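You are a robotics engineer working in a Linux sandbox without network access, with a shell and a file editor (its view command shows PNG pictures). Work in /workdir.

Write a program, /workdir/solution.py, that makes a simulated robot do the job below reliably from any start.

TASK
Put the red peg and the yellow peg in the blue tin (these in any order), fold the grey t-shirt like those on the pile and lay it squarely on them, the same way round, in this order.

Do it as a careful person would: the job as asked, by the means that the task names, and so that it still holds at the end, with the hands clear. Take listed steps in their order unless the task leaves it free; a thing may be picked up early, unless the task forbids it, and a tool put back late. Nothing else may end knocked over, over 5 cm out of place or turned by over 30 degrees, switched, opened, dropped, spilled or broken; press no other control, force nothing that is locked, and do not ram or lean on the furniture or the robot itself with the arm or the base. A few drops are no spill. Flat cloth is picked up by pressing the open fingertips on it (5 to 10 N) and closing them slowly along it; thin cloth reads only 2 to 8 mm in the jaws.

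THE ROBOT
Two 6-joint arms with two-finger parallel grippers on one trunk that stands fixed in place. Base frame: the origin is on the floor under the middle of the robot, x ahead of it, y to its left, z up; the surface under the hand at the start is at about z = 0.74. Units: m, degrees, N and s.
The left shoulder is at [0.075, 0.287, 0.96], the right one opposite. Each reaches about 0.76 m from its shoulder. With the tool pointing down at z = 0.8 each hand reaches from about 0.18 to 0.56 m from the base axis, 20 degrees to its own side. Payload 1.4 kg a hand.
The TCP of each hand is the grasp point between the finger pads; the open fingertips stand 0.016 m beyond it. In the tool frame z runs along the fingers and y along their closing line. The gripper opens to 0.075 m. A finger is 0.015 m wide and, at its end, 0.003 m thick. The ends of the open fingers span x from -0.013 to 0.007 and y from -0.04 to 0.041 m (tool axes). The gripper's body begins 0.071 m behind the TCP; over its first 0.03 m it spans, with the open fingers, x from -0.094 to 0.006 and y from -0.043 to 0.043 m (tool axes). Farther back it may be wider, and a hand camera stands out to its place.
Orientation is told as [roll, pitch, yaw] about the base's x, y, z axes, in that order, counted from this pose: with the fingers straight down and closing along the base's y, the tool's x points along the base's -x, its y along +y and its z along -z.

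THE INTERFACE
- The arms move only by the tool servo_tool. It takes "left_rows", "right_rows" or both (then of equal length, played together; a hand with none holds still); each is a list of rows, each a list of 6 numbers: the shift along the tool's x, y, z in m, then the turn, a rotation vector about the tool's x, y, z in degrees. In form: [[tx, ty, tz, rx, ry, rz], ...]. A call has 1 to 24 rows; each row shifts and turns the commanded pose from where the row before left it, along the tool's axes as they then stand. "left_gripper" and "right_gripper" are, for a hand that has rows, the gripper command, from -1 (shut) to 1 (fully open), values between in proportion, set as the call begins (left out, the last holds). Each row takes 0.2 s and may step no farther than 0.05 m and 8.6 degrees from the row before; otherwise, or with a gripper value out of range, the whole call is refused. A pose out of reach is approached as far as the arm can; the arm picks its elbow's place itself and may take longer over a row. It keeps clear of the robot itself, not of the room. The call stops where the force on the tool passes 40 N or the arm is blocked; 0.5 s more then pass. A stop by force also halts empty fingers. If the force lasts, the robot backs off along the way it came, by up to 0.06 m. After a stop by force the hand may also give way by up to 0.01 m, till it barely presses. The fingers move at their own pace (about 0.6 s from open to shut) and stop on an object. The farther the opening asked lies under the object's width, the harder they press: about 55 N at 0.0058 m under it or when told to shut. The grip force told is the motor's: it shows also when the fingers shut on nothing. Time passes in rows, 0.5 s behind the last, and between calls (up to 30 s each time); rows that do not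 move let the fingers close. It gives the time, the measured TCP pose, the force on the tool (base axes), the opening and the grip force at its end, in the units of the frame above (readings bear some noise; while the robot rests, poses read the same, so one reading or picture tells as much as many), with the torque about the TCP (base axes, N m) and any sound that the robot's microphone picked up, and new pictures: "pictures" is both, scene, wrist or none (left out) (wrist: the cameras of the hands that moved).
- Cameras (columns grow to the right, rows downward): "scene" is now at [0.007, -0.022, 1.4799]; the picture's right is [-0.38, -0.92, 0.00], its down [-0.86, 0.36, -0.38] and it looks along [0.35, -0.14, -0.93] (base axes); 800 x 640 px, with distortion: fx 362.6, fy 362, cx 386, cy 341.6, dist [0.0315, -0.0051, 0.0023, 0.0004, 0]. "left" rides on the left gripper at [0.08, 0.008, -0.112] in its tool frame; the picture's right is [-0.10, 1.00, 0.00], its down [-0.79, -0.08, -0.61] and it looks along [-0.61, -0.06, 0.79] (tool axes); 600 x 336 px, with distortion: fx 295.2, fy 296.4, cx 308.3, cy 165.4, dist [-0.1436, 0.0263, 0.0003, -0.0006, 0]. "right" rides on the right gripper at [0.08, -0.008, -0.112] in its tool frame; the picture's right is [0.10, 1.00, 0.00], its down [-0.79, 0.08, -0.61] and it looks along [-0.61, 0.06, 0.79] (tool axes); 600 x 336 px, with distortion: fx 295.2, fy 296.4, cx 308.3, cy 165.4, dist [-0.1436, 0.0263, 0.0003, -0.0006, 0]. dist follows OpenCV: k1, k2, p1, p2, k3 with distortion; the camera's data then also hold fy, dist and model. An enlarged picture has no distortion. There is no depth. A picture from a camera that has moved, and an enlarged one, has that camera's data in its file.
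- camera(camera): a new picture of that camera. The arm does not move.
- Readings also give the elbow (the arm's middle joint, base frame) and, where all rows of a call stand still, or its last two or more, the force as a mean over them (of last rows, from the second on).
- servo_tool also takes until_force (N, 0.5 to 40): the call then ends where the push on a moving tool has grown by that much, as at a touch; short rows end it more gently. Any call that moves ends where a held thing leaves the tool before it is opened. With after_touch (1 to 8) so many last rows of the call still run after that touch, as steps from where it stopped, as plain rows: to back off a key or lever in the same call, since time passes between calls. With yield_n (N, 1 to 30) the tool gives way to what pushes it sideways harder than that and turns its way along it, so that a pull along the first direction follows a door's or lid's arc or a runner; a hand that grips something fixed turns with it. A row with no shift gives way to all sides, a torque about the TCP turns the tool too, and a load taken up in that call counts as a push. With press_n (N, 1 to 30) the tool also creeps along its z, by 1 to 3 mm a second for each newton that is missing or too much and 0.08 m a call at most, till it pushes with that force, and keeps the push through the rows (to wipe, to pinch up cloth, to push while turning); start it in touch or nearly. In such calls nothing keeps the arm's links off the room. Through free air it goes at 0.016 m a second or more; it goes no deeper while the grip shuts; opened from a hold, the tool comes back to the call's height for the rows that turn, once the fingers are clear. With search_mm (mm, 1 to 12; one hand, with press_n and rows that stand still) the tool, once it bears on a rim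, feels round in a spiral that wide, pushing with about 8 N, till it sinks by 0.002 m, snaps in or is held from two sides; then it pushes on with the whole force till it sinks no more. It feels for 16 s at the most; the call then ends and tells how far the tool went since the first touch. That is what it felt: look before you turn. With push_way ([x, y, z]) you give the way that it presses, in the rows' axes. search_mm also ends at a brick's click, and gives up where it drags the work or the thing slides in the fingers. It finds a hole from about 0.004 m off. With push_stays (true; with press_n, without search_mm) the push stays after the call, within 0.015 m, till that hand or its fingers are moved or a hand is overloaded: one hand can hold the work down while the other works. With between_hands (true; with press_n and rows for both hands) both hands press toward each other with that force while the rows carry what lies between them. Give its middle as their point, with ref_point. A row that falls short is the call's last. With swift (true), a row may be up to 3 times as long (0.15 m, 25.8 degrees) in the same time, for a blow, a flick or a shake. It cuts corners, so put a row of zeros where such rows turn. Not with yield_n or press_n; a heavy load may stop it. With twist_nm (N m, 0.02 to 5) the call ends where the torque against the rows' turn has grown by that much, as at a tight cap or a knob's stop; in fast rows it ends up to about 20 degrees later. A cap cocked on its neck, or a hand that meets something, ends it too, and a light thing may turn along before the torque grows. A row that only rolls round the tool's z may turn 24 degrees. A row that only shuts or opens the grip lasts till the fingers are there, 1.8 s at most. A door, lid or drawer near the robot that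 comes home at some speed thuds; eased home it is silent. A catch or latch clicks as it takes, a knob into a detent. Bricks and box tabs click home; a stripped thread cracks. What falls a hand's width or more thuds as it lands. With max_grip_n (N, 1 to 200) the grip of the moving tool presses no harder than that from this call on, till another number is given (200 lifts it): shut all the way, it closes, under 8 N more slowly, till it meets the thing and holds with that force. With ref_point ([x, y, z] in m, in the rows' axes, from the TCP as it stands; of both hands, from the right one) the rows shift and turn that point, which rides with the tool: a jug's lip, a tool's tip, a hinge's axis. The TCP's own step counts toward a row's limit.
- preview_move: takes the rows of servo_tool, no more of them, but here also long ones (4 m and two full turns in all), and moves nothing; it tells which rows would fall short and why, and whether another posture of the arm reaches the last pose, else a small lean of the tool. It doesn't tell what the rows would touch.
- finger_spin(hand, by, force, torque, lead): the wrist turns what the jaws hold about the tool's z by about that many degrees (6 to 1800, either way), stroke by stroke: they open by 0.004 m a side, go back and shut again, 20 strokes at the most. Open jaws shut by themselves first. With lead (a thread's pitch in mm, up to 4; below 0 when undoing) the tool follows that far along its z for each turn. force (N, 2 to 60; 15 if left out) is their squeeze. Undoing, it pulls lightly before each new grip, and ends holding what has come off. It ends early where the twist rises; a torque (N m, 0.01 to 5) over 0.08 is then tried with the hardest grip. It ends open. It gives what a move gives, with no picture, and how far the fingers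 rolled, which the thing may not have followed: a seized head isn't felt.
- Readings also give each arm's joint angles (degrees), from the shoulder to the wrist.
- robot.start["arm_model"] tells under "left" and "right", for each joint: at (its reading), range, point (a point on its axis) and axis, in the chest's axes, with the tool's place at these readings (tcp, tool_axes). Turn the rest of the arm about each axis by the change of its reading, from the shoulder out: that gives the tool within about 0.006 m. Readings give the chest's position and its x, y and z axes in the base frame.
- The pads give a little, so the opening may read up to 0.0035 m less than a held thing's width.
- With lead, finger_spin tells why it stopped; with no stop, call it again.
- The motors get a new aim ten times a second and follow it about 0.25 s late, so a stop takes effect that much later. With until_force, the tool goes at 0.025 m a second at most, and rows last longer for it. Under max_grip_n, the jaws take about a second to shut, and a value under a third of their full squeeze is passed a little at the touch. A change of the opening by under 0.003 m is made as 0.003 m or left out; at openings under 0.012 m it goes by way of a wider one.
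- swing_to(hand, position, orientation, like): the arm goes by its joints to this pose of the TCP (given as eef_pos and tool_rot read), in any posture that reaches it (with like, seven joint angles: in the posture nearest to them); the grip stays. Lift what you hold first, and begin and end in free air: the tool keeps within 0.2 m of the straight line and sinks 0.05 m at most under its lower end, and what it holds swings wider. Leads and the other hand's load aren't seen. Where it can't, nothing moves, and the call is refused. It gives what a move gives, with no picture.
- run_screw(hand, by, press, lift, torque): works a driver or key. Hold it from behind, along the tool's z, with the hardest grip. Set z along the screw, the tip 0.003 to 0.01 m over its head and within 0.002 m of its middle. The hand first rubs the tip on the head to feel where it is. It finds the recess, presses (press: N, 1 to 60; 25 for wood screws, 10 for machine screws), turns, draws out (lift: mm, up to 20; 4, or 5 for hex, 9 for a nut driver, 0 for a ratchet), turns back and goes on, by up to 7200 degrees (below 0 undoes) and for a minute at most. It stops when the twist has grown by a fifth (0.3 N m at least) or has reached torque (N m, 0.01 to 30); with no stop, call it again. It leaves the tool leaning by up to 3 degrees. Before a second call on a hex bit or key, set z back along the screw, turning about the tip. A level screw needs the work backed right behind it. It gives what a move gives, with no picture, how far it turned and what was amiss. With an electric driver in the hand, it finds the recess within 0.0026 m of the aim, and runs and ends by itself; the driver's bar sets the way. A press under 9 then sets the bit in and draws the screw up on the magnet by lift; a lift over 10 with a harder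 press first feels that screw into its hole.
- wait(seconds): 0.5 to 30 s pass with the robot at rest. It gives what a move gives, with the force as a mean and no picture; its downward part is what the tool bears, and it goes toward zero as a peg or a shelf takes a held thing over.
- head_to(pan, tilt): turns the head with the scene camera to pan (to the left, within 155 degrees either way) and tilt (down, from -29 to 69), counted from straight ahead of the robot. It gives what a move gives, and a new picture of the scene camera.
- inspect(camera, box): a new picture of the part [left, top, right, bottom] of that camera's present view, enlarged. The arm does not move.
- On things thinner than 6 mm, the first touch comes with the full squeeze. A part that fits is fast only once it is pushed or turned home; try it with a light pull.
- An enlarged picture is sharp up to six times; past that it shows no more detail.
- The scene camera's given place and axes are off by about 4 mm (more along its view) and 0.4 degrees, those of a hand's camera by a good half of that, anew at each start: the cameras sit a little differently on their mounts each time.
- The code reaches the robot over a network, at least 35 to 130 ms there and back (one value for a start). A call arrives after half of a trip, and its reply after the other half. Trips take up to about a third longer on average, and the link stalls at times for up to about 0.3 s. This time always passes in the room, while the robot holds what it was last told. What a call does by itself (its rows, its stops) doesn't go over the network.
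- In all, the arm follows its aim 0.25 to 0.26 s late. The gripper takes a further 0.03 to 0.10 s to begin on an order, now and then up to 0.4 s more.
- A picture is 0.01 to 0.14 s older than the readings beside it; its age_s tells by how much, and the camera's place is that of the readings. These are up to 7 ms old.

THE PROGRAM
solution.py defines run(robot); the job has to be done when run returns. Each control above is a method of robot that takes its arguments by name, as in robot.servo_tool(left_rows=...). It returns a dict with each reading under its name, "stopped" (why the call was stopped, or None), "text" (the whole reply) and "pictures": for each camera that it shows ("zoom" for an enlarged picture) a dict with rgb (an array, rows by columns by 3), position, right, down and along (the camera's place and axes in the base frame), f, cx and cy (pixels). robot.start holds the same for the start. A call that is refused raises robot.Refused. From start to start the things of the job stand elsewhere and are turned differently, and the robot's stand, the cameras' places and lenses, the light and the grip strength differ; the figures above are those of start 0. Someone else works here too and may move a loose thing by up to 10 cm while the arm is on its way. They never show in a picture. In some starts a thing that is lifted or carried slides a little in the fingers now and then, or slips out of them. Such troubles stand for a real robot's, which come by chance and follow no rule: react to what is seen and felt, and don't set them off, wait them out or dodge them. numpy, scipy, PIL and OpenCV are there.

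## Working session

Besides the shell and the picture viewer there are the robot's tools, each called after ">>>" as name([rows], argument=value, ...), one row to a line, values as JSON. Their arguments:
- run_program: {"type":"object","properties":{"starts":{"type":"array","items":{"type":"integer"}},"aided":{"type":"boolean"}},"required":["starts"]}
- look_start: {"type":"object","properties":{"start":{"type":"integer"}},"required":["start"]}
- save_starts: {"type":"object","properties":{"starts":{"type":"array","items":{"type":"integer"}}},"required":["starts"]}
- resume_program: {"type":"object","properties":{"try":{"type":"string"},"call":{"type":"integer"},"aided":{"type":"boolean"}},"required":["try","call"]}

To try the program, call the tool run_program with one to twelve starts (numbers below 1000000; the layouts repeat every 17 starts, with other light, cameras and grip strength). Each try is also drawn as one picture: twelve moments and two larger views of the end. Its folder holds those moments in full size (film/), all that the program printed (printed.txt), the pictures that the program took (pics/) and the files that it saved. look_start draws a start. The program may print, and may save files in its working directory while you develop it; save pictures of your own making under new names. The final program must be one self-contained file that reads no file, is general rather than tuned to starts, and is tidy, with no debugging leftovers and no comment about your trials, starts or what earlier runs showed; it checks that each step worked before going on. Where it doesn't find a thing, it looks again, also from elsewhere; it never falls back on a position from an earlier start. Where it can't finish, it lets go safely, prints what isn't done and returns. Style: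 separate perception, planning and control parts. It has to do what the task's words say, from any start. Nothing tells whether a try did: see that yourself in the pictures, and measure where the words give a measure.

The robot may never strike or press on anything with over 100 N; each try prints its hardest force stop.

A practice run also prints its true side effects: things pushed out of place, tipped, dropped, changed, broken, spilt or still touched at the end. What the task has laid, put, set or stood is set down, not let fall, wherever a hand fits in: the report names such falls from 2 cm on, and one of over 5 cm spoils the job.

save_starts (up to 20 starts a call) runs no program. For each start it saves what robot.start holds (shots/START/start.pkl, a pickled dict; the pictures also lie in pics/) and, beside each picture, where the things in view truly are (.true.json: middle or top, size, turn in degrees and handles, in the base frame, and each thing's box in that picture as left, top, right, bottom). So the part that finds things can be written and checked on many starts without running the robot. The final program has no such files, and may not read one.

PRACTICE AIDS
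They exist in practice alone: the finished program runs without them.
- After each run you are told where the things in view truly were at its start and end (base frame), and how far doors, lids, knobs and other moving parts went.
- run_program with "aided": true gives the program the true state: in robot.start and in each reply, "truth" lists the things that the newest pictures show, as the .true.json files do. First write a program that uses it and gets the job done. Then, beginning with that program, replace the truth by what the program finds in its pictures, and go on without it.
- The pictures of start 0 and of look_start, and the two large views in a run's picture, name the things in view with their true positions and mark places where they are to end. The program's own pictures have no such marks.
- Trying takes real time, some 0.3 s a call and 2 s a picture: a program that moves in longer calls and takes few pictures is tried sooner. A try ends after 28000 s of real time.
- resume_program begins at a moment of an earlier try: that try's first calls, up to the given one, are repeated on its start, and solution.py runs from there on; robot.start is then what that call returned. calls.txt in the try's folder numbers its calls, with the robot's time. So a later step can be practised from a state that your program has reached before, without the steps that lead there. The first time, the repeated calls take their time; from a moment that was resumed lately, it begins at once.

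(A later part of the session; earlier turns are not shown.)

```bash
cd /workdir && cat src/3_plan.py
```

```text
# ======================================================================================
# Planning
# ======================================================================================

UPPER_ARM, FOREARM, ELBOW_OFFSET = 0.264, 0.2522, 13.8
WRIST_LINK, WRIST_TO_TCP = 0.074, np.array([0.044, 0, 0.1663])
# The outermost points of a hand in its tool frame: its camera, then its body's corners.
HAND_CORNERS = np.array([(x, side * y, z) for x, y, z in
                         ((0.097, 0.01, -0.128), (-0.092, 0.061, -0.061), (0.005, 0.061, -0.059))
                         for side in (-1, 1)])
HAND_CAMERA, CAMERA_RADIUS = np.array([0.08, 0, -0.112]), 0.035
WRIST_ROOM = 0.145          # between a wrist and the other arm
TRAVEL_HEIGHT = 0.85
GOOD_MARGIN = 10


def azimuth(hand, point):
    return heading(np.asarray(point)[:2] - SHOULDER[hand][:2])


def sag(hand, tip):
    """How far a stretched arm hangs below its readings."""
    return np.array([0, 0, -0.03 * max(0.0, distance(tip, SHOULDER[hand]) - 0.3)])


def grid(*ranges):
    return [values.ravel() for values in np.meshgrid(*ranges, indexing="ij")]


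def reach_margin(hand, tcp, axes):
    """The degrees left to the nearest joint stop; 1.7 mm left to full stretch count as one."""
    wrist = tcp - axes @ WRIST_TO_TCP - SHOULDER[hand]
    radius = np.linalg.norm(wrist[..., :2], axis=-1)
    outward = at_height(wrist[..., :2] / radius[..., None], 0)
    fingers, back = axes[..., 2], -axes[..., 0]
    pitch = np.arctan2(-(fingers * outward).sum(-1), -fingers[..., 2])
    sideways = np.arcsin(np.clip(np.cross(outward, fingers)[..., 2], -1, 1))
    ahead = np.cos(pitch)[..., None] * outward - np.sin(pitch)[..., None] * [0, 0, 1]
    roll = np.arctan2((back * np.cross(ahead, fingers)).sum(-1), (back * ahead).sum(-1))
    out, up = radius + WRIST_LINK * np.sin(pitch) - 0.02, wrist[..., 2] + WRIST_LINK * np.cos(pitch)
    span = np.hypot(out, up)

    def angle_between(a, b, opposite):
        return np.arccos(np.clip((a * a + b * b - opposite ** 2) / (2 * a * b), -1, 1))

    shoulder = np.degrees(np.arctan2(out, up) - angle_between(UPPER_ARM, span, FOREARM))
    elbow = 180 - np.degrees(angle_between(UPPER_ARM, FOREARM, span)) + ELBOW_OFFSET
    bend = 180 + np.degrees(pitch) - shoulder - elbow
    return np.min([600 * (UPPER_ARM + FOREARM - span), 175 - elbow, 88 - np.abs(bend),
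                   88 - np.abs(np.degrees(sideways)), 118 - np.abs(np.degrees(roll))], axis=0)


def hand_corners(tcp, axes):
    return tcp[..., None, :] + np.einsum("...ij,kj->...ki", axes, HAND_CORNERS)


def plate_clearance(tcp, axes):
    x, y, z = np.moveaxis(hand_corners(tcp, axes), -1, 0)
    return np.max([x - PLATE_FRONT, z - PLATE_TOP, np.abs(y) - PLATE_HALF_WIDTH], axis=0).min(axis=-1)


def table_clearance(tcp, axes):
    camera = (tcp + axes @ HAND_CAMERA)[..., 2] - CAMERA_RADIUS
    return np.minimum(camera, hand_corners(tcp, axes)[..., 2].min(axis=-1) - 0.012) - TABLE


def shortfall(hand, tcp, axes, margin=GOOD_MARGIN):
    """By how much poses miss being well within reach and clear all round; zero if they don't."""
    clearance = np.minimum(plate_clearance(tcp, axes) - 0.014, table_clearance(tcp, axes))
    return 1.5 * np.maximum(0, margin - reach_margin(hand, tcp, axes)) + 1000 * np.maximum(0, -clearance)


def hand_pose(hand, tip, yaw, tilt, roll=0.0, level=False, partner=None, under=None):
    """The workable pose with the fingertips at tip that is nearest to these angles.

    With level, the roll is kept, so that both fingertips meet the cloth. With partner, the
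    place of the other hand's fingertips, the hand keeps to its own half of the room between.
    With under, the pose of the other hand, the wrist keeps clear of the arm that reaches past.
    """
    tip = np.asarray(tip, float)
    turns, tilts, rolls = grid(np.arange(-45, 46, 5), np.arange(-24, 49, 2),
                               [0] if level else np.arange(-32, 33, 4))
    axes = tool_axes(yaw + turns, tilt + tilts, roll + rolls)
    tcp = tip - tip_offset(axes)
    cost = (turns / 12) ** 2 + (tilts / 12) ** 2 + (rolls / 10) ** 2 + shortfall(hand, tcp, axes)
    if partner is not None:
        across = (hand_corners(tcp, axes) - tip)[..., :2] @ direction(heading(partner[:2] - tip[:2]))
        cost += 1000 * np.maximum(0, across.max(axis=1) - distance(partner, tip) / 2)
    if under is not None:
        arm = Frame(SHOULDER[OTHER[hand]][:2], azimuth(OTHER[hand], under.tcp - under.axes @ WRIST_TO_TCP))
        cost += 1000 * np.maximum(0, WRIST_ROOM - SIDE[hand] * arm.to_own(tcp - axes @ WRIST_TO_TCP)[:, 1])
    return Pose(tip, axes[np.argmin(cost)])


def within_reach(hand, pose):
    """The pose, drawn towards the shoulder and away from the plate as far as needed."""
    inward = -0.004 * at_height(direction(azimuth(hand, pose.tip)), 0)
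    while distance(pose.tip, SHOULDER[hand]) > 0.3 and reach_margin(hand, pose.tcp, pose.axes) < 3:
        pose = pose.shifted(inward)
    while plate_clearance(pose.tcp, pose.axes) < 0.01:
        pose = pose.shifted([0.003, 0, 0.002])
    return pose


def route(hand, start, goal, height=TRAVEL_HEIGHT, steps=8):
    """A way up to a free height, round the shoulder without swinging wide, and down to the goal."""
    def polar(pose):
        bearing = azimuth(hand, pose.tip)
        yaw, tilt, roll = pose.angles
        return np.array([bearing, distance(pose.tip, SHOULDER[hand]), max(pose.tip[2], height),
                         wrap(yaw - bearing), tilt, roll])

    poses, side = [], SIDE[hand]
    widest = max(side * start.tip[1], side * goal.tip[1], 0.45)
    for bearing, radius, z, yaw, tilt, roll in np.linspace(polar(start), polar(goal), steps + 1):
        outward = side * direction(bearing)[1]
        if outward > 0:
            radius = min(radius, (widest - side * SHOULDER[hand][1]) / outward)
        tip = at_height(SHOULDER[hand][:2] + radius * direction(bearing), z)
        poses.append(within_reach(hand, Pose(tip, tool_axes(bearing + yaw, tilt, roll))))
    return poses + [goal]


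# Where the arms hide nothing from the scene camera.
PARKED = {"left": Pose(np.array([0.25, 0.42, 0.985]), tool_axes(20, 10)),
          "right": Pose(np.array([0.07, -0.57, 0.965]), tool_axes(-88, 10))}


# ---------------------------------------------------------------------------- pegs

@dataclass(frozen=True)
class HeldPeg:
    """A peg's middle and its axes (along, across, up), in the tool frame."""
    middle: np.ndarray
    axes: np.ndarray

    @staticmethod
    def taken(peg, pose):
        yaw = pose.angles[0]
        along = direction(yaw + wrap(peg.yaw - yaw, 180))
        lengthwise = at_height(direction(yaw), 0)
        reach = (peg.origin - pose.tcp[:2]) @ along
        middle = reach * lengthwise + [0, 0, TABLE + PEG_SIZE[2] / 2 - pose.tcp[2]]
        axes = np.array([lengthwise, np.cross([0, 0, 1], lengthwise), [0, 0, 1]])
        return HeldPeg(middle @ pose.axes, axes @ pose.axes)

    @property
    def corners(self):
        signs = np.transpose(grid((-1, 1), (-1, 1), (-1, 1)))
        return self.middle + (signs * PEG_SIZE / 2) @ self.axes

    def slid(self, by):
        return HeldPeg(self.middle + by * self.axes[0], self.axes)


def plan_peg_grasp(hand, peg, tin):
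    """A grasp across the peg; the farther the tin, the flatter, and the nearer to one end."""
    far = distance(tin.origin, SHOULDER[hand])
    tilt = np.interp(far, [0.5, 0.6, 0.7], [10, 22, 36])
    from_middle = np.interp(far, [0.6, 0.75], [0, 0.025])
    yaws, tilts, rolls = grid((peg.yaw, peg.yaw + 180), np.arange(0, 41, 2), np.arange(-20, 21, 4))
    axes = tool_axes(yaws, tilts, rolls)
    fingers = axes[:, :, 2]
    beyond = fingers[:, :2] * (PEG_SIZE[2] / 2 - 0.003) / -fingers[:, 2:]
    tips = at_height(peg.origin - from_middle * direction(yaws).T + beyond, TABLE + 0.003)
    tcp = tips - tip_offset(axes)
    best = np.argmin(((tilts - tilt) / 12) ** 2 + (rolls / 5) ** 2
                     + (wrap(yaws - azimuth(hand, peg.origin)) / 60) ** 2
                     + shortfall(hand, tcp, axes) + shortfall(hand, tcp + [0, 0, 0.04], axes, 2))
    return Pose(tips[best], axes[best])


def plan_peg_release(hand, tin, held, lane):
    """The pose that brings the held peg lowest and clearest into the tin; lane picks its half."""
    turns, tilts, nearer, aside = grid(np.arange(-45, 46, 5), np.arange(8, 65, 2),
                                       np.arange(0, 0.03, 0.004), np.arange(0, 0.017, 0.004))
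    yaws = azimuth(hand, tin.origin) + turns
    axes = tool_axes(yaws, tilts)
    along, across = direction(yaws).T, direction(yaws + 90).T
    spots = tin.origin - nearer[:, None] * along + lane * aside[:, None] * across
    footprint = np.stack([spots + a * PEG_SIZE[0] / 2 * along + b * PEG_SIZE[1] / 2 * across
                          for a in (-1, 1) for b in (-1, 1)], axis=1)
    room = (TIN_INSIDE / 2 - np.abs(tin.to_own(footprint))).min(axis=(1, 2))

    fingers = np.transpose(grid([0.007], [-0.016, 0.016], np.arange(0.016, -0.07, -0.006)))
    tcp = at_height(spots, TIN_FLOOR) - axes @ held.middle
    points = tcp[:, None] + np.einsum("nij,kj->nki", axes, np.vstack([held.corners, fingers]))
    inside = (np.abs(tin.to_own(points)) < TIN_INSIDE / 2 - 0.002).all(axis=-1)
    fall = (np.where(inside, TIN_FLOOR, TIN_RIM) + 0.004 - points[..., 2]).max(axis=1)
    fall += np.maximum(0, -0.008 - table_clearance(tcp + fall[:, None] * [0, 0, 1], axes))
    tcp[:, 2] += fall
    stretch = 1.7 * np.maximum(0, 3.6 - reach_margin(hand, tcp, axes))
    best = np.argmax(1000 * (np.minimum(room, 0.013) + 0.25 * aside - 0.15 * fall) - stretch)
    return Pose(tcp[best] + tip_offset(axes[best]) - 0.005 * at_height(along[best], 0), axes[best])


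def plan_tin_lookout(hand, tin, release):
    """A pose over the tin's near side from which the hand's camera sees the tin round the fingers."""
    yaw, tilt, _ = release.angles
    back = min(0.05 * np.tan(np.radians(min(tilt + 30, 80))), 0.125)
    return hand_pose(hand, at_height(tin.origin - back * direction(yaw), TIN_RIM + 0.035), yaw, tilt - 3)


# ---------------------------------------------------------------------------- folding

# Where the sides are pinched, in the shirt's frame (left side).
SLEEVE_GRIP, HEM_GRIP = np.array([0.37, 0.262]), np.array([0.03, 0.173])
SIDE_OPENING, SHOULDER_OPENING, CORNER_OPENING = 0.04, 0.05, 0.055
DRAG_POSES, FOLD_ANGLES = 3, (90, 120, 150, 170)
SHOULDER_REACH = 0.6        # the x up to which the hands can take the shoulders


def plan_work_place(shirt, tin):
    """Where the shirt is to lie for folding: both hands reach both sides, clear of the tin."""
    fold = FOLDED_SIZE[1] / 2
    sleeve_v = SLEEVE_GRIP[1] - 0.014 - 2 * fold
    reached = (("left", (SLEEVE_GRIP[0], -sleeve_v)), ("left", HEM_GRIP * [1, -1]),
               ("right", (SLEEVE_GRIP[0], sleeve_v)))
    nearest = max(PLATE_FRONT + 0.065, shirt.origin[0] - 0.02)
    options = []
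    for x, y in zip(*grid(nearest + np.arange(0, 0.021, 0.005), np.arange(-0.2, 0.1, 0.005))):
        place = Frame(np.array([x, y]), 0.0)
        cost = sum(max(0, distance(place.to_base(point), SHOULDER[hand]) - 0.58) ** 2
                   for hand, point in reached)
        pull = place.origin - shirt.origin
        cost += 3 * max(0, 2.2 * pull[0] - pull[1]) ** 2     # a pull at the side must go sideways
        if tin is not None:
            corners = place.to_own(tin_shell(tin))
            strip = Box(np.array([SHIRT_LENGTH / 2 - 0.01, -0.2]), 0, np.array([SHIRT_LENGTH - 0.02, 0.4 + 2 * fold]))
            cost += 100 * max(0, 0.025 - signed_distance(strip.polygon, corners).min()) ** 2
        options.append((cost, place))
    return min(options, key=lambda option: option[0])[1]


def hanging_loss(height, tautness=0.12):
    """How much nearer than its length a dragged cloth's edge is when it is held that high."""
    length = np.sqrt(height ** 2 + 2 * tautness * height)
    return length - tautness * np.arcsinh(length / tautness)


def held_spot(frame, pinch, opening, middle):
    """The spot that a pinch holds, in a frame: what lay under the finger nearer the cloth's middle."""
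    way = direction(pinch.angles[0] + 90)
    return frame.to_own(pinch.tip[:2] + opening / 2 * way * np.sign(way @ (middle - pinch.tip[:2])))


def pinch_attempts(pose, inward):
    """A pinch, then others farther in on the cloth with the hand leant a little either way."""
    yaw, tilt, roll = pose.angles
    inner_finger = np.sign(direction(yaw + 90) @ inward[:2])
    return [Pose(pose.tip + deeper * inward, tool_axes(yaw, tilt, roll - lean * inner_finger))
            for deeper, lean in ((0, 0), (0.004, 3), (0.01, -2))]


def flap_arc(shirt, held, fold_v, angles):
    """The points through which a held spot of the shirt passes over the fold line."""
    radius = held[1] - fold_v
    return [at_height(shirt.to_base([held[0], fold_v + radius * direction(angle)[0]]),
                      TABLE + 0.006 + 0.87 * abs(radius) * direction(angle)[1]) for angle in angles]


def hand_path(hand, tips, first, last, under=None):
    """Poses through tips, with the hand's angles going over from first to last."""
    angles = np.linspace(first, last, len(tips) + 1)[1:]
    return [hand_pose(hand, tip, *wanted, under=other)
            for tip, wanted, other in zip(tips, angles, under or [None] * len(tips))]


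def plan_side_pinches(shirt, hand):
    """The pinches on that hand's side of the shirt: the other hand's at the hem, its own at the sleeve."""
    sleeve_angles, hem_angles, inset = {"left": ((-18, 20), (0, -25), 0), "right": ((18, 22), (-55, 25), 0.009)}[hand]
    spots = np.array([SLEEVE_GRIP, HEM_GRIP - [0, inset]]) * [1, SIDE[hand]]
    sleeve_tip, hem_tip = at_height(shirt.to_base(spots), TABLE)
    sleeve = hand_pose(hand, sleeve_tip, *sleeve_angles, level=True)
    return {OTHER[hand]: hand_pose(OTHER[hand], hem_tip, *hem_angles, level=True, under=sleeve), hand: sleeve}


def plan_side_fold(shirt, place, side, pinches, folds):
    """Lift a side, drag the shirt to its place by it, and fold it in at the v of hem and sleeve."""
    sign, middle = SIDE[side], shirt.to_base([SHIRT_LENGTH / 2, 0])
    sleeve_angles = ((-15 * sign, 28, 0), (-30 * sign, 40, 0))
    if side == "left":
        hem_angles, hem_slack = ((5, -10, 35), (5, -12, 45)), 0.002
    else:
        yaw = pinches["left"].angles[0]
        hem_angles, hem_slack = ((yaw, 35, 0), (yaw, 42, -10)), 0.008
    paths = {}
    for hand, fold, height, loss, shift, (dragging, laying) in (
            (side, folds[1], 0.115, 0.021, 0.007, sleeve_angles),
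            (OTHER[side], folds[0], 0.04, 0.004, hem_slack, hem_angles)):
        held = held_spot(shirt, pinches[hand], SIDE_OPENING, middle) + [shift, 0]
        start = pinches[hand].tip[:2] - sign * hanging_loss(height) * shirt.axes[1]
        drag = at_height(np.linspace(start, place.to_base(held - [0, sign * loss]), DRAG_POSES), TABLE + height)
        path = []
        for tips, first, last in ((drag, pinches[hand].angles, dragging),
                                  (flap_arc(place, held, fold, FOLD_ANGLES), dragging, laying)):
            under = paths[side][len(path):] if hand == "left" != side else None
            path += hand_path(hand, tips, first, last, under)
        paths[hand] = path
    return paths


def plan_laying_back(hand, path, now, outward):
    """The way back along a side fold's path from where a hand has got to, to lay the side out flat."""
    reached = int(np.argmin([np.linalg.norm(pose.tip - now.tip) for pose in path]))
    back = path[DRAG_POSES - 1:reached][::-1] or [now]
    tip = back[-1].tip[:2] + hanging_loss(max(0, back[-1].tip[2] - TABLE)) * outward
    return back + [hand_pose(hand, at_height(tip, TABLE + 0.012), *back[-1].angles[:2])]


def plan_pull_nearer(strip, outline):
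    """The right hand's stroke, near the hem, that brings the shoulders within reach; None if they are."""
    shift = max(corner[0] for corner in shoulder_corners(strip, outline).values()) - SHOULDER_REACH
    if shift < 0.015:
        return None
    shift = np.array([-shift - 0.008, 0])
    hem = strip.corner((-1, 0))
    start = hem + max(0.06, PLATE_FRONT + 0.075 - shift[0] - hem[0]) * strip.axes[0]
    end = hand_pose("right", at_height(start + shift, TABLE + 0.006), strip.yaw, -10, level=True)
    return {"right": [end.shifted(at_height(-shift, 0)), end]}


def shoulder_corners(strip, outline):
    return {hand: outline.extreme(direction(strip.yaw + 55 * side)) for hand, side in SIDE.items()}


def edge_pinch(hand, point, outward, tilt, inside=0.012, lean=7, partner=None):
    """A pinch over a thick edge: one finger on the table outside it and one on the cloth."""
    bearing = azimuth(hand, point)
    yaw = bearing + wrap(heading(outward) + 90 - bearing, 180)
    outer_finger = np.sign(direction(yaw + 90) @ outward)
    tip = at_height(point - inside * outward, TABLE + 0.008)
    return hand_pose(hand, tip, yaw, tilt, -lean * outer_finger, level=True, partner=partner)


def plan_shoulder_pinches(strip, outline):
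    corners = shoulder_corners(strip, outline)
    return {hand: edge_pinch(hand, corners[hand] - 0.014 * side * strip.axes[1],
                             direction(strip.yaw + 17 * side), 25, 0.01, 2, corners[OTHER[hand]])
            for hand, side in SIDE.items()}


def plan_both_hands(frame, profile, half_span, angles):
    """Paths side by side along a frame's u; profile and the left hand's angles go by waypoint."""
    return {hand: [hand_pose(hand, at_height(frame.to_base([u, side * half_span]), z),
                             side * yaw + frame.yaw, tilt, side * roll,
                             partner=frame.to_base([u, -side * half_span]))
                   for (u, z), (yaw, tilt, roll) in zip(profile, angles)]
            for hand, side in SIDE.items()}


def plan_turning_stroke(bundle, goal):
    """Both hands' poses as they press near opposite corners and turn the bundle to goal."""
    turn = goal.yaw - bundle.yaw
    way = [Frame(origin, bundle.yaw + turn * share)
           for origin, share in zip(np.linspace(bundle.origin, goal.origin, 5), np.linspace(0, 1, 5))]
    spots = np.transpose(grid((-1, 1), (-1, 1))) * (bundle.size / 2 - [0.045, 0.035])
    left = max(spots, key=lambda spot: way[2].to_base(spot)[1])
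    paths = {}
    for hand, spot in (("left", left), ("right", -left)):
        yaw = azimuth(hand, way[2].to_base(spot)) - way[2].yaw
        paths[hand] = [hand_pose(hand, at_height(place.to_base(spot * spread), TABLE + 0.012), yaw + place.yaw, 10,
                                 partner=place.to_base(-spot))
                       for place, spread in zip(way, (1, 1.03, 1.04, 1.04, 1.04))]
    return paths


def trailing_yaw(bundle, lever, way):
    """A bundle's yaw once it has been drawn through way, by the spot at lever from its centre."""
    yaw, inertia = bundle.yaw, (bundle.size ** 2).sum() / 12 + lever @ lever
    for step in np.repeat(np.diff(way, axis=0) / 10, 10, axis=0):
        arm = Frame(np.zeros(2), yaw).to_base(lever)
        yaw += np.degrees((arm[0] * step[1] - arm[1] * step[0]) / inertia)
    return yaw


def plan_drawing_on(hand, bundle, outline, pile, pinch):
    """The way of the held corner, bent so that the bundle comes to trail square on the pile."""
    held = held_spot(bundle, pinch, CORNER_OPENING, bundle.origin)
    lever = held - bundle.to_own(outline.middle)
    start, end = bundle.to_base(held), pile.to_base(held)
    pull = direction(pile.yaw + heading(lever))
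    bends = [end - 0.6 * distance(start, end) * pull + aside * direction(heading(pull) + 90)
             for aside in np.arange(-0.04, 0.041, 0.004)]
    bend = min(bends, key=lambda bend: abs(wrap(trailing_yaw(bundle, lever, [start, bend, end]) - pile.yaw)))
    tips = [at_height(pinch.tip[:2] + 0.02 * pull, PILE_TOP + 0.022), at_height(bend, PILE_TOP + (0.022 + RAISE) / 2),
            at_height((bend + end) / 2, PILE_TOP + RAISE), at_height(end - LOSS * pull + BEYOND * pull, PILE_TOP + RAISE),
            at_height(end + BEYOND * pull, PILE_TOP + 0.02)]
    return hand_path(hand, tips, pinch.angles, (heading(pull) + 90, 25, 8)), pull
```

```bash
cd /workdir && cat src/4_act.py
```

```text
# ======================================================================================
# Control
# ======================================================================================

class Arms:
    """Moves the hands. Poses are true ones: the readings' known error is allowed for."""

    MOST_ROWS = 24

    def __init__(self, robot):
        self.robot, self.reply = robot, robot.start
        self.error = {hand: np.zeros(3) for hand in SIDE}

    def reading(self, hand):
        roll, pitch, yaw = self.reply[hand + "_tool_rot"]
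        axes = tool_axes(yaw, -pitch, roll)
        return Pose(np.array(self.reply[hand + "_eef_pos"]) + tip_offset(axes), axes)

    def pose(self, hand):
        read = self.reading(hand)
        return read.shifted(self.error[hand] + sag(hand, read.tip))

    def opening(self, hand):
        return self.reply[hand + "_grip_width"]

    def holds(self, hand):
        return self.opening(hand) > 0.0004 and self.reply[hand + "_grasp_force"] > 4.5

    def correct(self, hand, shift):
        """Take note that the fingertips truly lie that far from where they are read."""
        read = self.reading(hand)
        self.error[hand] = shift - sag(hand, read.tip)

    def workable(self, hand, pose):
        """The pose, leant as far as it takes to stay within reach with the readings' error."""
        read = pose.shifted(-at_height(self.error[hand], 0))
        if shortfall(hand, read.tcp, read.axes, GOOD_MARGIN - 3) < 1:
            return pose
        return Pose(pose.tip, hand_pose(hand, read.tip, *pose.angles, level=True).axes)

    def look(self, hand):
        return Picture(self.robot.camera(camera=hand)["pictures"][hand])

    def _play(self, rows, grips, **options):
        """Play the rows; tell how many were done before one fell short."""
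        grips = {hand + "_gripper": float(np.clip(2 * width / FULL_OPENING - 1, -1, 1))
                 for hand, width in (grips or {}).items()}
        count = len(next(iter(rows.values())))
        for first in range(0, count, self.MOST_ROWS):
            part = {hand + "_rows": rows[hand][first:first + self.MOST_ROWS] for hand in rows}
            self.reply = self.robot.servo_tool(**part, **grips, **options)
            stopped = self.reply["stopped"]
            if stopped and "left the tool" in stopped:
                return count
            if stopped:
                raise Setback(f"a move was stopped ({stopped})")
            short = re.search(r"as far as the arm can: row (\d+)", self.reply["text"])
            if short:
                return first + int(short.group(1)) - 1
        return count

    def _rows(self, stages, step, turn):
        """The rows from where the hands have got to through the stages, and each row's stage."""
        now = {hand: self.reading(hand) for hand in stages[0]}
        rows, stage_of_row = {hand: [] for hand in now}, []
        for index, stage in enumerate(stages):
            goals = {hand: goal.shifted(-self.error[hand] - sag(hand, goal.tip))
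                     for hand, goal in stage.items()}
            count = int(np.ceil(max(max(np.linalg.norm(goal.tcp - now[hand].tcp) / step,
                                        np.linalg.norm(now[hand].turn_to(goal)) / turn, 1)
                                    for hand, goal in goals.items())))
            for hand, goal in goals.items():
                poses = [now[hand].towards(goal, share) for share in np.linspace(0, 1, count + 1)]
                rows[hand] += [np.r_[(b.tcp - a.tcp) @ a.axes, a.turn_to(b)].tolist()
                               for a, b in zip(poses, poses[1:])]
            stage_of_row += [index] * count
            now = goals
        return rows, stage_of_row

    def follow(self, paths, step=0.025, turn=7.0, grips=None, rest=0, must_arrive=True, **options):
        """Move the hands through their poses together; a pose that they can't reach is left out."""
        stages = [dict(zip(paths, goals)) for goals in zip(*paths.values())]
        while stages:
            rows, stage_of_row = self._rows(stages, step, turn)
            done = self._play({hand: rows[hand] + [[0] * 6] * rest for hand in rows}, grips, **options)
            stages = stages[stage_of_row[done] + 1:] if done < len(stage_of_row) else []
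        for hand, path in paths.items():
            if must_arrive and np.linalg.norm(self.pose(hand).tip - path[-1].tip) > 0.04:
                raise Setback(f"the {hand} hand did not get where it was sent")

    def go(self, goals, **options):
        self.follow({hand: [goal] for hand, goal in goals.items()}, **options)

    def settle(self, goals):
        """Take out what the soft joints have left of the way to the goals."""
        if any(np.linalg.norm(self.pose(hand).tip - goal.tip) > 0.003 for hand, goal in goals.items()):
            self.go(goals)

    def stay(self, hands, rows=1, grips=None, **options):
        self._play({hand: [[0] * 6] * rows for hand in hands}, grips, **options)

    def travel(self, goals, height=TRAVEL_HEIGHT, step=0.04, grips=None):
        paths = {hand: route(hand, self.pose(hand), goal, height) for hand, goal in goals.items()}
        self.follow(paths, step=step, turn=8.0, grips=grips)

    def park(self):
        self.error = {hand: np.zeros(3) for hand in SIDE}
        away = {hand: pose for hand, pose in PARKED.items()
                if np.linalg.norm(self.pose(hand).tip - pose.tip) > 0.03}
        if not away:
            return
        try:
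            self.travel(away)
        except Setback:
            for hand, pose in away.items():
                self.go({hand: self.pose(hand).shifted([0.02, 0, 0.04])}, must_arrive=False)
                self.travel({hand: pose})

    def pressing(self, hand, force):
        """The options of a call that keeps the hand pressed down."""
        return {"press_n": force, "push_way": (-self.reading(hand).axes[2]).tolist()}

    def touch_down(self, hand, pose, force):
        """Bring the fingertips down on what lies at the pose, till they sink no more."""
        self.go({hand: pose.raised(0.004)}, rest=3, **self.pressing(hand, force))
        for _ in range(4):
            before = self.pose(hand).tip[2]
            self.stay([hand], 2, **self.pressing(hand, force))
            if before - self.pose(hand).tip[2] < 0.003:
                return
        raise Setback(f"the {hand} hand found nothing to press on")

    def pinch(self, hand, pose, opening, ground=TABLE):
        """Press the open fingertips on cloth and close them along it; tell whether they hold."""
        pose = self.workable(hand, pose)
        self.go({hand: pose.raised(0.016)}, grips={hand: opening}, rest=1)
        for _ in range(2):
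            if distance(self.pose(hand).tip, pose.tip) > 0.004:
                self.go({hand: pose.raised(0.014)}, rest=1)
        self.touch_down(hand, pose, 7)
        self.error[hand][2] += ground + 0.003 - self.pose(hand).tip[2]
        for width in (0.03, 0.012):
            if width < opening - 0.015:
                self.stay([hand], grips={hand: width}, **self.pressing(hand, 7))
        self.stay([hand], grips={hand: 0})
        return self.holds(hand)

    def carry(self, paths, step=0.02):
        """Take the held cloth along the paths."""
        paths = {hand: [self.workable(hand, pose) for pose in path] for hand, path in paths.items()}
        self.follow(paths, step=step, grips={hand: 0 for hand in paths}, must_arrive=False)
        for hand in paths:
            if not self.holds(hand):
                raise Slip(f"the shirt slipped out of the {hand} hand")
        self.settle({hand: path[-1] for hand, path in paths.items()})

    def rise(self, shifts):
        """Shift the hands a little, each its own way, and lift them clear."""
        paths = {}
        for hand, shift in shifts.items():
            out = self.pose(hand).shifted(at_height(shift, 0.008))
            paths[hand] = [within_reach(hand, out),
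                           self.workable(hand, hand_pose(hand, out.raised(0.06).tip, *out.angles))]
        self.follow(paths, must_arrive=False)

    def let_go(self, aways, opening=0.028):
        """Open the hands and draw them out of the cloth."""
        self.stay(aways, grips={hand: opening for hand in aways})
        self.rise(aways)

    def push_along(self, paths, opening, force=6):
        """Press the open fingertips on folded cloth and take it along the paths over the table."""
        self.travel({hand: path[0].raised(0.025) for hand, path in paths.items()},
                    grips={hand: opening for hand in paths})
        for hand, path in paths.items():
            self.touch_down(hand, path[0], force)
        offsets = {hand: self.pose(hand).tip - path[0].tip for hand, path in paths.items()}
        self.follow({hand: [pose.shifted(offsets[hand]) for pose in path[1:]] for hand, path in paths.items()},
                    step=0.015, turn=6.0, must_arrive=False, press_n=force)
        self.rise({hand: np.zeros(2) for hand in paths})
```

```bash
cd /workdir && cat src/5_job.py; cat dev/hook.py dev/cfg.py dev/mk.sh
```

```text
# ======================================================================================
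# The job
# ======================================================================================

class Job:
    """The steps of the job. Each looks before it acts and checks what came of it."""

    PEG_HAND = "left"

    def __init__(self, robot):
        self.arms, self.eyes = Arms(robot), Eyes(robot)
        self.tin = None         # the inside of the tin
        self.shirt = None       # the frame at the shirt's hem, while its sides are folded
        self.bundle = None      # the shirt's rectangle after that, with u towards the collar
        self.pile = None

    def survey(self, name, finder, place=None, radius=0.35):
        self.arms.park()
        return self.eyes.find(name, finder, place, radius)

    # ------------------------------------------------------------------------ pegs

    def locate_tin(self):
        rough = self.tin or self.survey("blue tin", find_tin)
        self.tin = self.survey("blue tin", find_tin, rough.origin, 0.22)

    def peg_is_stowed(self, colour):
        self.locate_tin()
        return peg_is_in_tin(self.eyes.close_up(self.tin.origin, 0.15), colour, self.tin)

    def stow_peg(self, colour, lane):
        for _ in range(4):
            if self.peg_is_stowed(colour):
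                return
            try:
                self.set_peg_down(colour, self.pick_peg(colour), lane)
            except Setback as setback:
                print(f"{colour} peg: {setback}")
                self.make_safe()
        if not self.peg_is_stowed(colour):
            raise Setback(f"the {colour} peg is not in the tin")

    def pick_peg(self, colour):
        hand, arms = self.PEG_HAND, self.arms
        name = colour + " peg"
        peg = self.survey(name, lambda picture: find_peg(picture, colour),
                          (self.tin.origin + [0.2, 0.1]) / 2, 0.35)
        for _ in range(3):
            grasp = plan_peg_grasp(hand, peg, self.tin)
            arms.travel({hand: grasp.raised(0.045)}, height=TABLE + 0.07, grips={hand: 0.04})
            seen = find_peg(arms.look(hand), colour)
            if seen is None:
                raise Setback("it is not under the hand")
            aside = abs(peg.to_own(seen.origin)[1]) + 0.001 * abs(wrap(seen.yaw - peg.yaw, 180))
            peg, moved = seen, aside > 0.03 or distance(seen.origin, peg.origin) > 0.03
            if not moved:
                break
        grasp = plan_peg_grasp(hand, peg, self.tin)
        arms.go({hand: grasp.raised(0.02)}, rest=1)
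        arms.touch_down(hand, grasp, 3)
        if arms.pose(hand).tip[2] > TABLE + 0.02:
            raise Setback("a finger came down on something")
        arms.error[hand][2] += TABLE - arms.pose(hand).tip[2]
        arms.go({hand: arms.pose(hand).raised(0.004)})
        arms.stay([hand], grips={hand: 0})
        if arms.opening(hand) < 0.005:
            raise Setback("the fingers missed it")
        return HeldPeg.taken(peg, arms.pose(hand))

    def set_peg_down(self, colour, held, lane):
        hand, arms = self.PEG_HAND, self.arms
        tin = self.tin
        for _ in range(3):
            lookout = plan_tin_lookout(hand, tin, plan_peg_release(hand, tin, held, lane))
            arms.travel({hand: lookout}, height=lookout.tip[2], step=0.03)
            picture, read = arms.look(hand), arms.reading(hand)
            if arms.opening(hand) < 0.005:
                raise Setback("it slipped out of the fingers")
            slid = peg_in_hand(picture, colour, read.tcp + read.axes @ held.middle, read.axes @ held.axes[0])
            held = held.slid(slid or 0)
            seen = tin_from_hand(picture, read.tip, tin)
            if seen is None:
                raise Setback("the tin is not ahead of the hand")
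            tin, moved = seen, distance(seen.origin, tin.origin) > 0.035
            if not moved:
                break
        arms.error[hand][:2] = 0
        release = plan_peg_release(hand, tin, held, lane)
        lowest = (release.tcp + held.corners @ release.axes.T)[:, 2].min()
        above = release.raised(max(0, TIN_RIM + 0.012 - min(lowest, release.tip[2])))
        arms.go({hand: above})
        arms.go({hand: release}, step=0.012)
        arms.settle({hand: release})
        arms.stay([hand], grips={hand: arms.opening(hand) + 0.012})
        arms.go({hand: within_reach(hand, above.shifted(-0.01 * release.axes[:, 2]))})
        arms.travel({hand: lookout.raised(0.06)})

    # ------------------------------------------------------------------------ cloth

    def take_hold(self, pinches, opening, outline, radius):
        """Pinch the cloth at these poses, after setting each hand right by what its camera shows."""
        arms = self.arms
        for hand, pose in pinches.items():
            arms.travel({hand: within_reach(hand, pose.raised(0.04))}, grips={hand: opening})
            error = hand_error(arms.look(hand), arms.reading(hand).tip, outline, radius)
            if error is not None:
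                arms.correct(hand, error)
            inward = at_height(direction(heading(outline.middle - pose.tip[:2])), 0)
            if not any(arms.pinch(hand, again, opening) for again in pinch_attempts(pose, inward)):
                raise Setback(f"the {hand} hand got no hold of the shirt")

    def fold_side(self, side, outline, place, folds):
        arms, outward = self.arms, SIDE[side] * place.axes[1]
        pinches = plan_side_pinches(self.shirt, side)
        self.take_hold(pinches, SIDE_OPENING, outline, 0.4)
        paths = plan_side_fold(self.shirt, place, side, pinches, folds)
        self.shirt = place
        try:
            arms.carry(paths)
        except Slip:
            for hand in filter(arms.holds, SIDE):
                arms.rise({OTHER[hand]: np.zeros(2)})
                arms.carry({hand: plan_laying_back(hand, paths[hand], arms.pose(hand), outward)})
            raise
        arms.let_go({hand: -0.02 * outward for hand in SIDE})

    def fold_left_side(self):
        rough, _ = self.survey("flat shirt", find_flat_shirt)
        self.shirt, outline = self.survey("flat shirt", find_flat_shirt,
                                          rough.to_base([SHIRT_LENGTH / 2, 0]), 0.4)
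        self.fold_side("left", outline, plan_work_place(self.shirt, self.tin), (0.104, 0.109))

    def fold_right_side(self):
        self.shirt, outline, left_fold = self.survey(
            "half-folded shirt", lambda picture: find_half_folded_shirt(picture, self.shirt),
            self.shirt.to_base([SHIRT_LENGTH / 2, -0.05]), 0.38)
        fold = np.clip(np.interp(SLEEVE_GRIP[0], [0, NECK], left_fold) - FOLDED_SIZE[1] - 0.003, -0.12, -0.103)
        place = Frame(self.shirt.to_base([-0.01, -0.035]), self.shirt.yaw)
        self.bundle = Box(place.to_base([NECK / 2, 0]), place.yaw, np.array([NECK, FOLDED_SIZE[1]]))
        self.fold_side("right", outline, place, (-0.106, fold))

    def locate_bundle(self, z=TABLE + 3 * LAYER):
        self.bundle, outline = self.survey(
            "folded shirt", lambda picture: find_bundle(picture, self.bundle, z),
            self.bundle.origin, self.bundle.size[0] / 2 + 0.16)
        return outline

    def pull_nearer(self):
        """Slide the strip towards the robot till the hands reach its shoulders; give its outline."""
        for _ in range(3):
            outline = self.locate_bundle(TABLE + 2 * LAYER)
            stroke = plan_pull_nearer(self.bundle, outline)
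            if stroke is None:
                return outline
            self.arms.push_along(stroke, FULL_OPENING, force=5)
        raise Setback("the shoulders did not come within reach")

    def fold_shoulders_over(self):
        """Lift the shoulders, which draws the hem away from the robot, and lay them on the hem."""
        outline = self.pull_nearer()
        strip = self.bundle
        pinches = plan_shoulder_pinches(strip, outline)
        held = np.array([held_spot(strip, pose, SHOULDER_OPENING, strip.origin) for pose in pinches.values()])
        beyond = (outline.contour @ strip.axes[0]).max() - strip.to_base(held.mean(axis=0)) @ strip.axes[0]
        half_span = distance(*held) / 2 + 0.005
        self.take_hold(pinches, SHOULDER_OPENING, outline, 0.25)
        start, y = np.mean([pose.tip[:2] for pose in pinches.values()], axis=0)
        lane, height, top = Frame(np.array([0, y]), 0.0), 0.22, start + 0.01
        first = np.mean([pose.angles * [side, 1, side] for pose, side in zip(pinches.values(), SIDE.values())], axis=0)
        hanging = (-70, 30, 10)
        self.arms.carry(plan_both_hands(lane, [(start - 0.01, TABLE + 0.05), (start - 0.005, TABLE + 0.14), (top, TABLE + height)],
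                                   half_span, np.linspace(first, hanging, 4)[1:]), step=0.025)
        expected = Frame(lane.to_base([top - SHIRT_LENGTH + beyond + hanging_loss(height, 0.06), 0]), 0.0)
        hem = find_hem(self.eyes.close_up(expected.to_base([0.05, 0]), 0.2), expected) or expected
        end, reach = beyond - 0.005, FOLDED_SIZE[0] - beyond
        profile = [(end + reach * (1 + direction(angle)[0]), TABLE + 0.015 + 0.9 * reach * direction(angle)[1])
                   for angle in (90, 115, 140, 160, 176)]
        self.bundle = Box(hem.to_base([FOLDED_SIZE[0] / 2 - 0.005, 0]), hem.yaw + 180, FOLDED_SIZE)
        self.arms.carry(plan_both_hands(hem, profile, half_span, np.linspace(hanging, (-90, 25, 35), 5)), step=0.025)
        self.arms.let_go({hand: -0.02 * hem.axes[0] for hand in SIDE})

    def turn_round(self):
        """Turn the bundle on the table, with both hands pressed on it, till it lies like the pile."""
        self.locate_pile()
        for _ in range(4):
            self.locate_bundle()
            bundle = self.bundle
            turn = wrap(self.pile.yaw - bundle.yaw)
            if abs(turn) < 15:
                return
            goal = Box(np.array([0.43, -0.06]), bundle.yaw + turn / np.ceil(abs(turn) / 110), bundle.size)
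            self.arms.push_along(plan_turning_stroke(bundle, goal), 0.04)
            self.bundle = goal
        raise Setback("the folded shirt did not turn round")

    def locate_pile(self):
        def finder(picture):
            return find_pile(picture, self.bundle.origin)
        rough = self.pile or self.survey("pile", finder, self.bundle.origin - [0, 0.25], 0.5)[0]
        self.pile, outline = self.survey("pile", finder, rough.origin, 0.28)
        return outline

    def bring_beside_pile(self):
        """Slide the bundle to where its diagonal is in line with the pile's."""
        hand = "right"
        self.locate_pile()
        goal = self.pile.to_base(FOLDED_SIZE + 0.01)
        for _ in range(3):
            self.locate_bundle()
            bundle = self.bundle
            turn = wrap(self.pile.yaw - bundle.yaw)
            if distance(bundle.origin, goal) < 0.035 and abs(turn) < 12:
                return
            yaw, tilt, _ = hand_pose(hand, at_height(goal, TABLE + 0.04), azimuth(hand, goal), 10, level=True).angles
            own = self.pile.to_own(bundle.origin)
            corner = self.pile.to_base([max(own[0], FOLDED_SIZE[0]), max(own[1], FOLDED_SIZE[1] + 0.02)])
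            stops = [bundle.origin, (corner + (bundle.origin + goal) / 2) / 2,
                     goal + 0.012 * direction(heading(goal - bundle.origin))]
            path = [hand_pose(hand, at_height(stop, TABLE + 0.015), yaw - turn * (1 - share), tilt, level=True)
                    for stop, share in zip(stops, (0, 0.5, 1))]
            self.arms.push_along({hand: path}, FULL_OPENING, force=5)
            self.bundle = Box(goal, self.pile.yaw, bundle.size)

    def draw_onto_pile(self):
        """Draw the bundle onto the pile along their common diagonal, by its near corner."""
        hand, pile = "right", self.pile
        outline = self.locate_bundle()
        bundle = self.bundle
        outward = direction(heading(bundle.corner((-1, -1)) - bundle.origin))
        pinch = edge_pinch(hand, outline.extreme(outward), outward, 10)
        self.take_hold({hand: pinch}, CORNER_OPENING, outline, 0.2)
        path, pull = plan_drawing_on(hand, bundle, outline, pile, pinch)
        self.bundle = Box(pile.origin, pile.yaw, bundle.size)
        self.arms.carry({hand: path}, step=0.015)
        self.arms.let_go({hand: 0.017 * pull})

    # ------------------------------------------------------------------------ all of it

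    def make_safe(self):
        """Set down what the hands hold, let go of it and park."""
        arms = self.arms
        holding = [hand for hand in SIDE if arms.holds(hand) and arms.opening(hand) < 0.024]
        try:
            for hand in holding:
                pose = arms.pose(hand)
                arms.go({hand: pose.raised(min(0, TABLE + 0.02 - pose.tip[2]))})
        except Setback:
            pass
        arms.let_go({hand: np.zeros(2) for hand in SIDE}, opening=0.04)
        arms.park()

    def steps(self):
        return (("put the red peg in the tin", lambda: self.stow_peg("red", 1)),
                ("put the yellow peg in the tin", lambda: self.stow_peg("yellow", -1)),
                ("fold the shirt's left side in", self.fold_left_side),
                ("fold its right side in", self.fold_right_side),
                ("fold its shoulders over", self.fold_shoulders_over),
                ("turn it round", self.turn_round),
                ("bring it beside the pile", self.bring_beside_pile),
                ("lay it on the pile", self.draw_onto_pile))


def run(robot):
    job = Job(robot)
    steps = job.steps()
    for index, (_, step) in enumerate(steps):
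        try:
            step()
        except (Setback, robot.Refused) as setback:
            print(f"Stopped: {setback}. Not done: {'; '.join(name for name, _ in steps[index:])}.")
            job.make_safe()
            return
    job.arms.park()


# ---------------------------------------------------------------- DEV HOOK
import pickle, traceback, time as _time
np.set_printoptions(precision=4, suppress=True, linewidth=220)
_LOG = open("log.txt", "w")
def log(*a): print(*a, file=_LOG, flush=True)
def short(v):
    if isinstance(v, Box): return f"Box({v.origin},{v.yaw:.1f},{v.size})"
    if isinstance(v, Frame): return f"Frame({v.origin},{v.yaw:.1f})"
    if isinstance(v, Outline): return f"Outline(area {v.area:.4f})"
    if isinstance(v, Pose): return f"Pose({v.tip},{np.round(v.angles)})"
    if isinstance(v, tuple): return "(" + ", ".join(map(short, v)) + ")"
    return str(v)
def traced(name):
    f = globals()[name]
    def g(*a, **k):
        r = f(*a, **k); log(f"   > {name}: {short(r)}"); return r
    globals()[name] = g
for _n in TRACE.split(): traced(_n)
_follow=Arms.follow
def follow(self,paths,*a,**k):
    try: return _follow(self,paths,*a,**k)
    finally: log("      d",*[f"{h[0]}{np.round(1000*(self.pose(h).tip-p[-1].tip))}" for h,p in paths.items()])
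Arms.follow=follow
_rf=robust_fit
def robust_fit(m,g,sp,sc):
    r=_rf(m,g,sp,sc)
    if len(r)==6 and sc[0]==20 and len(sc)==4: log("   > fit",np.round(r[:3]*1000),np.round(r[3:],1),len(m(r)),np.mean(np.abs(m(r))<4).round(2))
    return r
class Proxy:
    def __init__(s, r): s.r = r; s.start = r.start; s.Refused = r.Refused; s.n = 0; s.truth = None; s.pics = []
    def __getattr__(s, name):
        def call(**k):
            r = getattr(s.r, name)(**k); s.n += 1
            o = f"{s.n:3d} {r.get('clock', 0):6.1f} {name[:5]}"
            if name == "servo_tool":
                for h in SIDE:
                    if h + "_rows" in k:
                        a = tool_axes(r[h + "_tool_rot"][2], -r[h + "_tool_rot"][1], r[h + "_tool_rot"][0])
                        p = Pose(np.array(r[h + "_eef_pos"]) + tip_offset(a), a)
                        o += f" {h[0]}{len(k[h + '_rows'])} {np.round(p.tip, 3)} {np.round(p.angles)} F{np.round(r[h + '_ft_force'])} w{r[h + '_grip_width'] * 1000:.1f} g{r[h + '_grasp_force']:.0f}"
                if "press_n" in k: o += " P"
            for c in r.get("pictures", {}): o += " pic:" + c
            log(o, r.get("stopped") or "")
            for l in r["text"].split("\n"):
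                if l and not l.startswith(("left_", "right_", "clock", "chest", "head", "left joints", "right joints", "stops so", "stopped in")) and name == "servo_tool": log("      !", l[:250])
            if r.get("truth") and ("scene" in r["pictures"] or "zoom" in r["pictures"]):
                t = [(t["name"], t.get("own_corners"), t.get("neck"), t.get("top_z"), t.get("corners"), t.get("centre")) if t["name"] == "grey t-shirt" else (t["name"], t.get("centre", t.get("top")), t["yaw"], t.get("tilt")) for t in r["truth"] if t["name"] in WATCH]
                if t != s.truth and t: log("      T", *t)
                s.truth = t
            return r
        return call
def run(robot):
    robot = Proxy(robot); job = Job(robot)
    SETUP(job)
    for i, (name, step) in enumerate(job.steps()):
        if i not in STEPS: continue
        log(f"== {i} {name}; after call {robot.n}; tin={short(job.tin)} shirt={short(job.shirt)} bundle={short(job.bundle)} pile={short(job.pile)}")
        try: step()
        except (Setback, robot.Refused) as e:
            log("SETBACK", e); print("SETBACK", name, e); break
        except Exception:
            log(traceback.format_exc()); print("CRASH", traceback.format_exc()[-600:]); break
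    log(f"== end; after call {robot.n}; tin={short(job.tin)} shirt={short(job.shirt)} bundle={short(job.bundle)} pile={short(job.pile)}")
    try: job.make_safe() if any(job.arms.opening(h)<0.02 for h in SIDE) else job.arms.park(); FINISH(job)
    except Exception as e: print('END',e)

TRACE="find_bundle find_pile"
WATCH=("folded grey t-shirt",)
STEPS=[7]
RAISE,LOSS,BEYOND=0.09,0.008,0.02
def SETUP(job):
    job.bundle=Box(np.array([0.57,-0.33]),0.,np.array([0.23,0.22])); job.pile=Box(np.array([0.3128,-0.548]),-2.,FOLDED_SIZE)
    job.locate_pile()
    _c=job.arms.carry
    def carry(paths,step=0.02):
        for p in paths["right"]:
            job.arms.follow({"right":[p]},step=step,must_arrive=False)
            job.eyes.close_up(job.pile.origin+[0.06,0.06],0.24)
    job.arms.carry=carry
def FINISH(job): job.eyes.close_up(job.bundle.origin,0.2)
cd /workdir
if [ "$1" = final ]; then cat src/[1-5]_*.py > solution.py; else cat src/[1-5]_*.py dev/starts.py dev/cfg.py dev/hook.py > solution.py; fi
python -m py_compile solution.py
```

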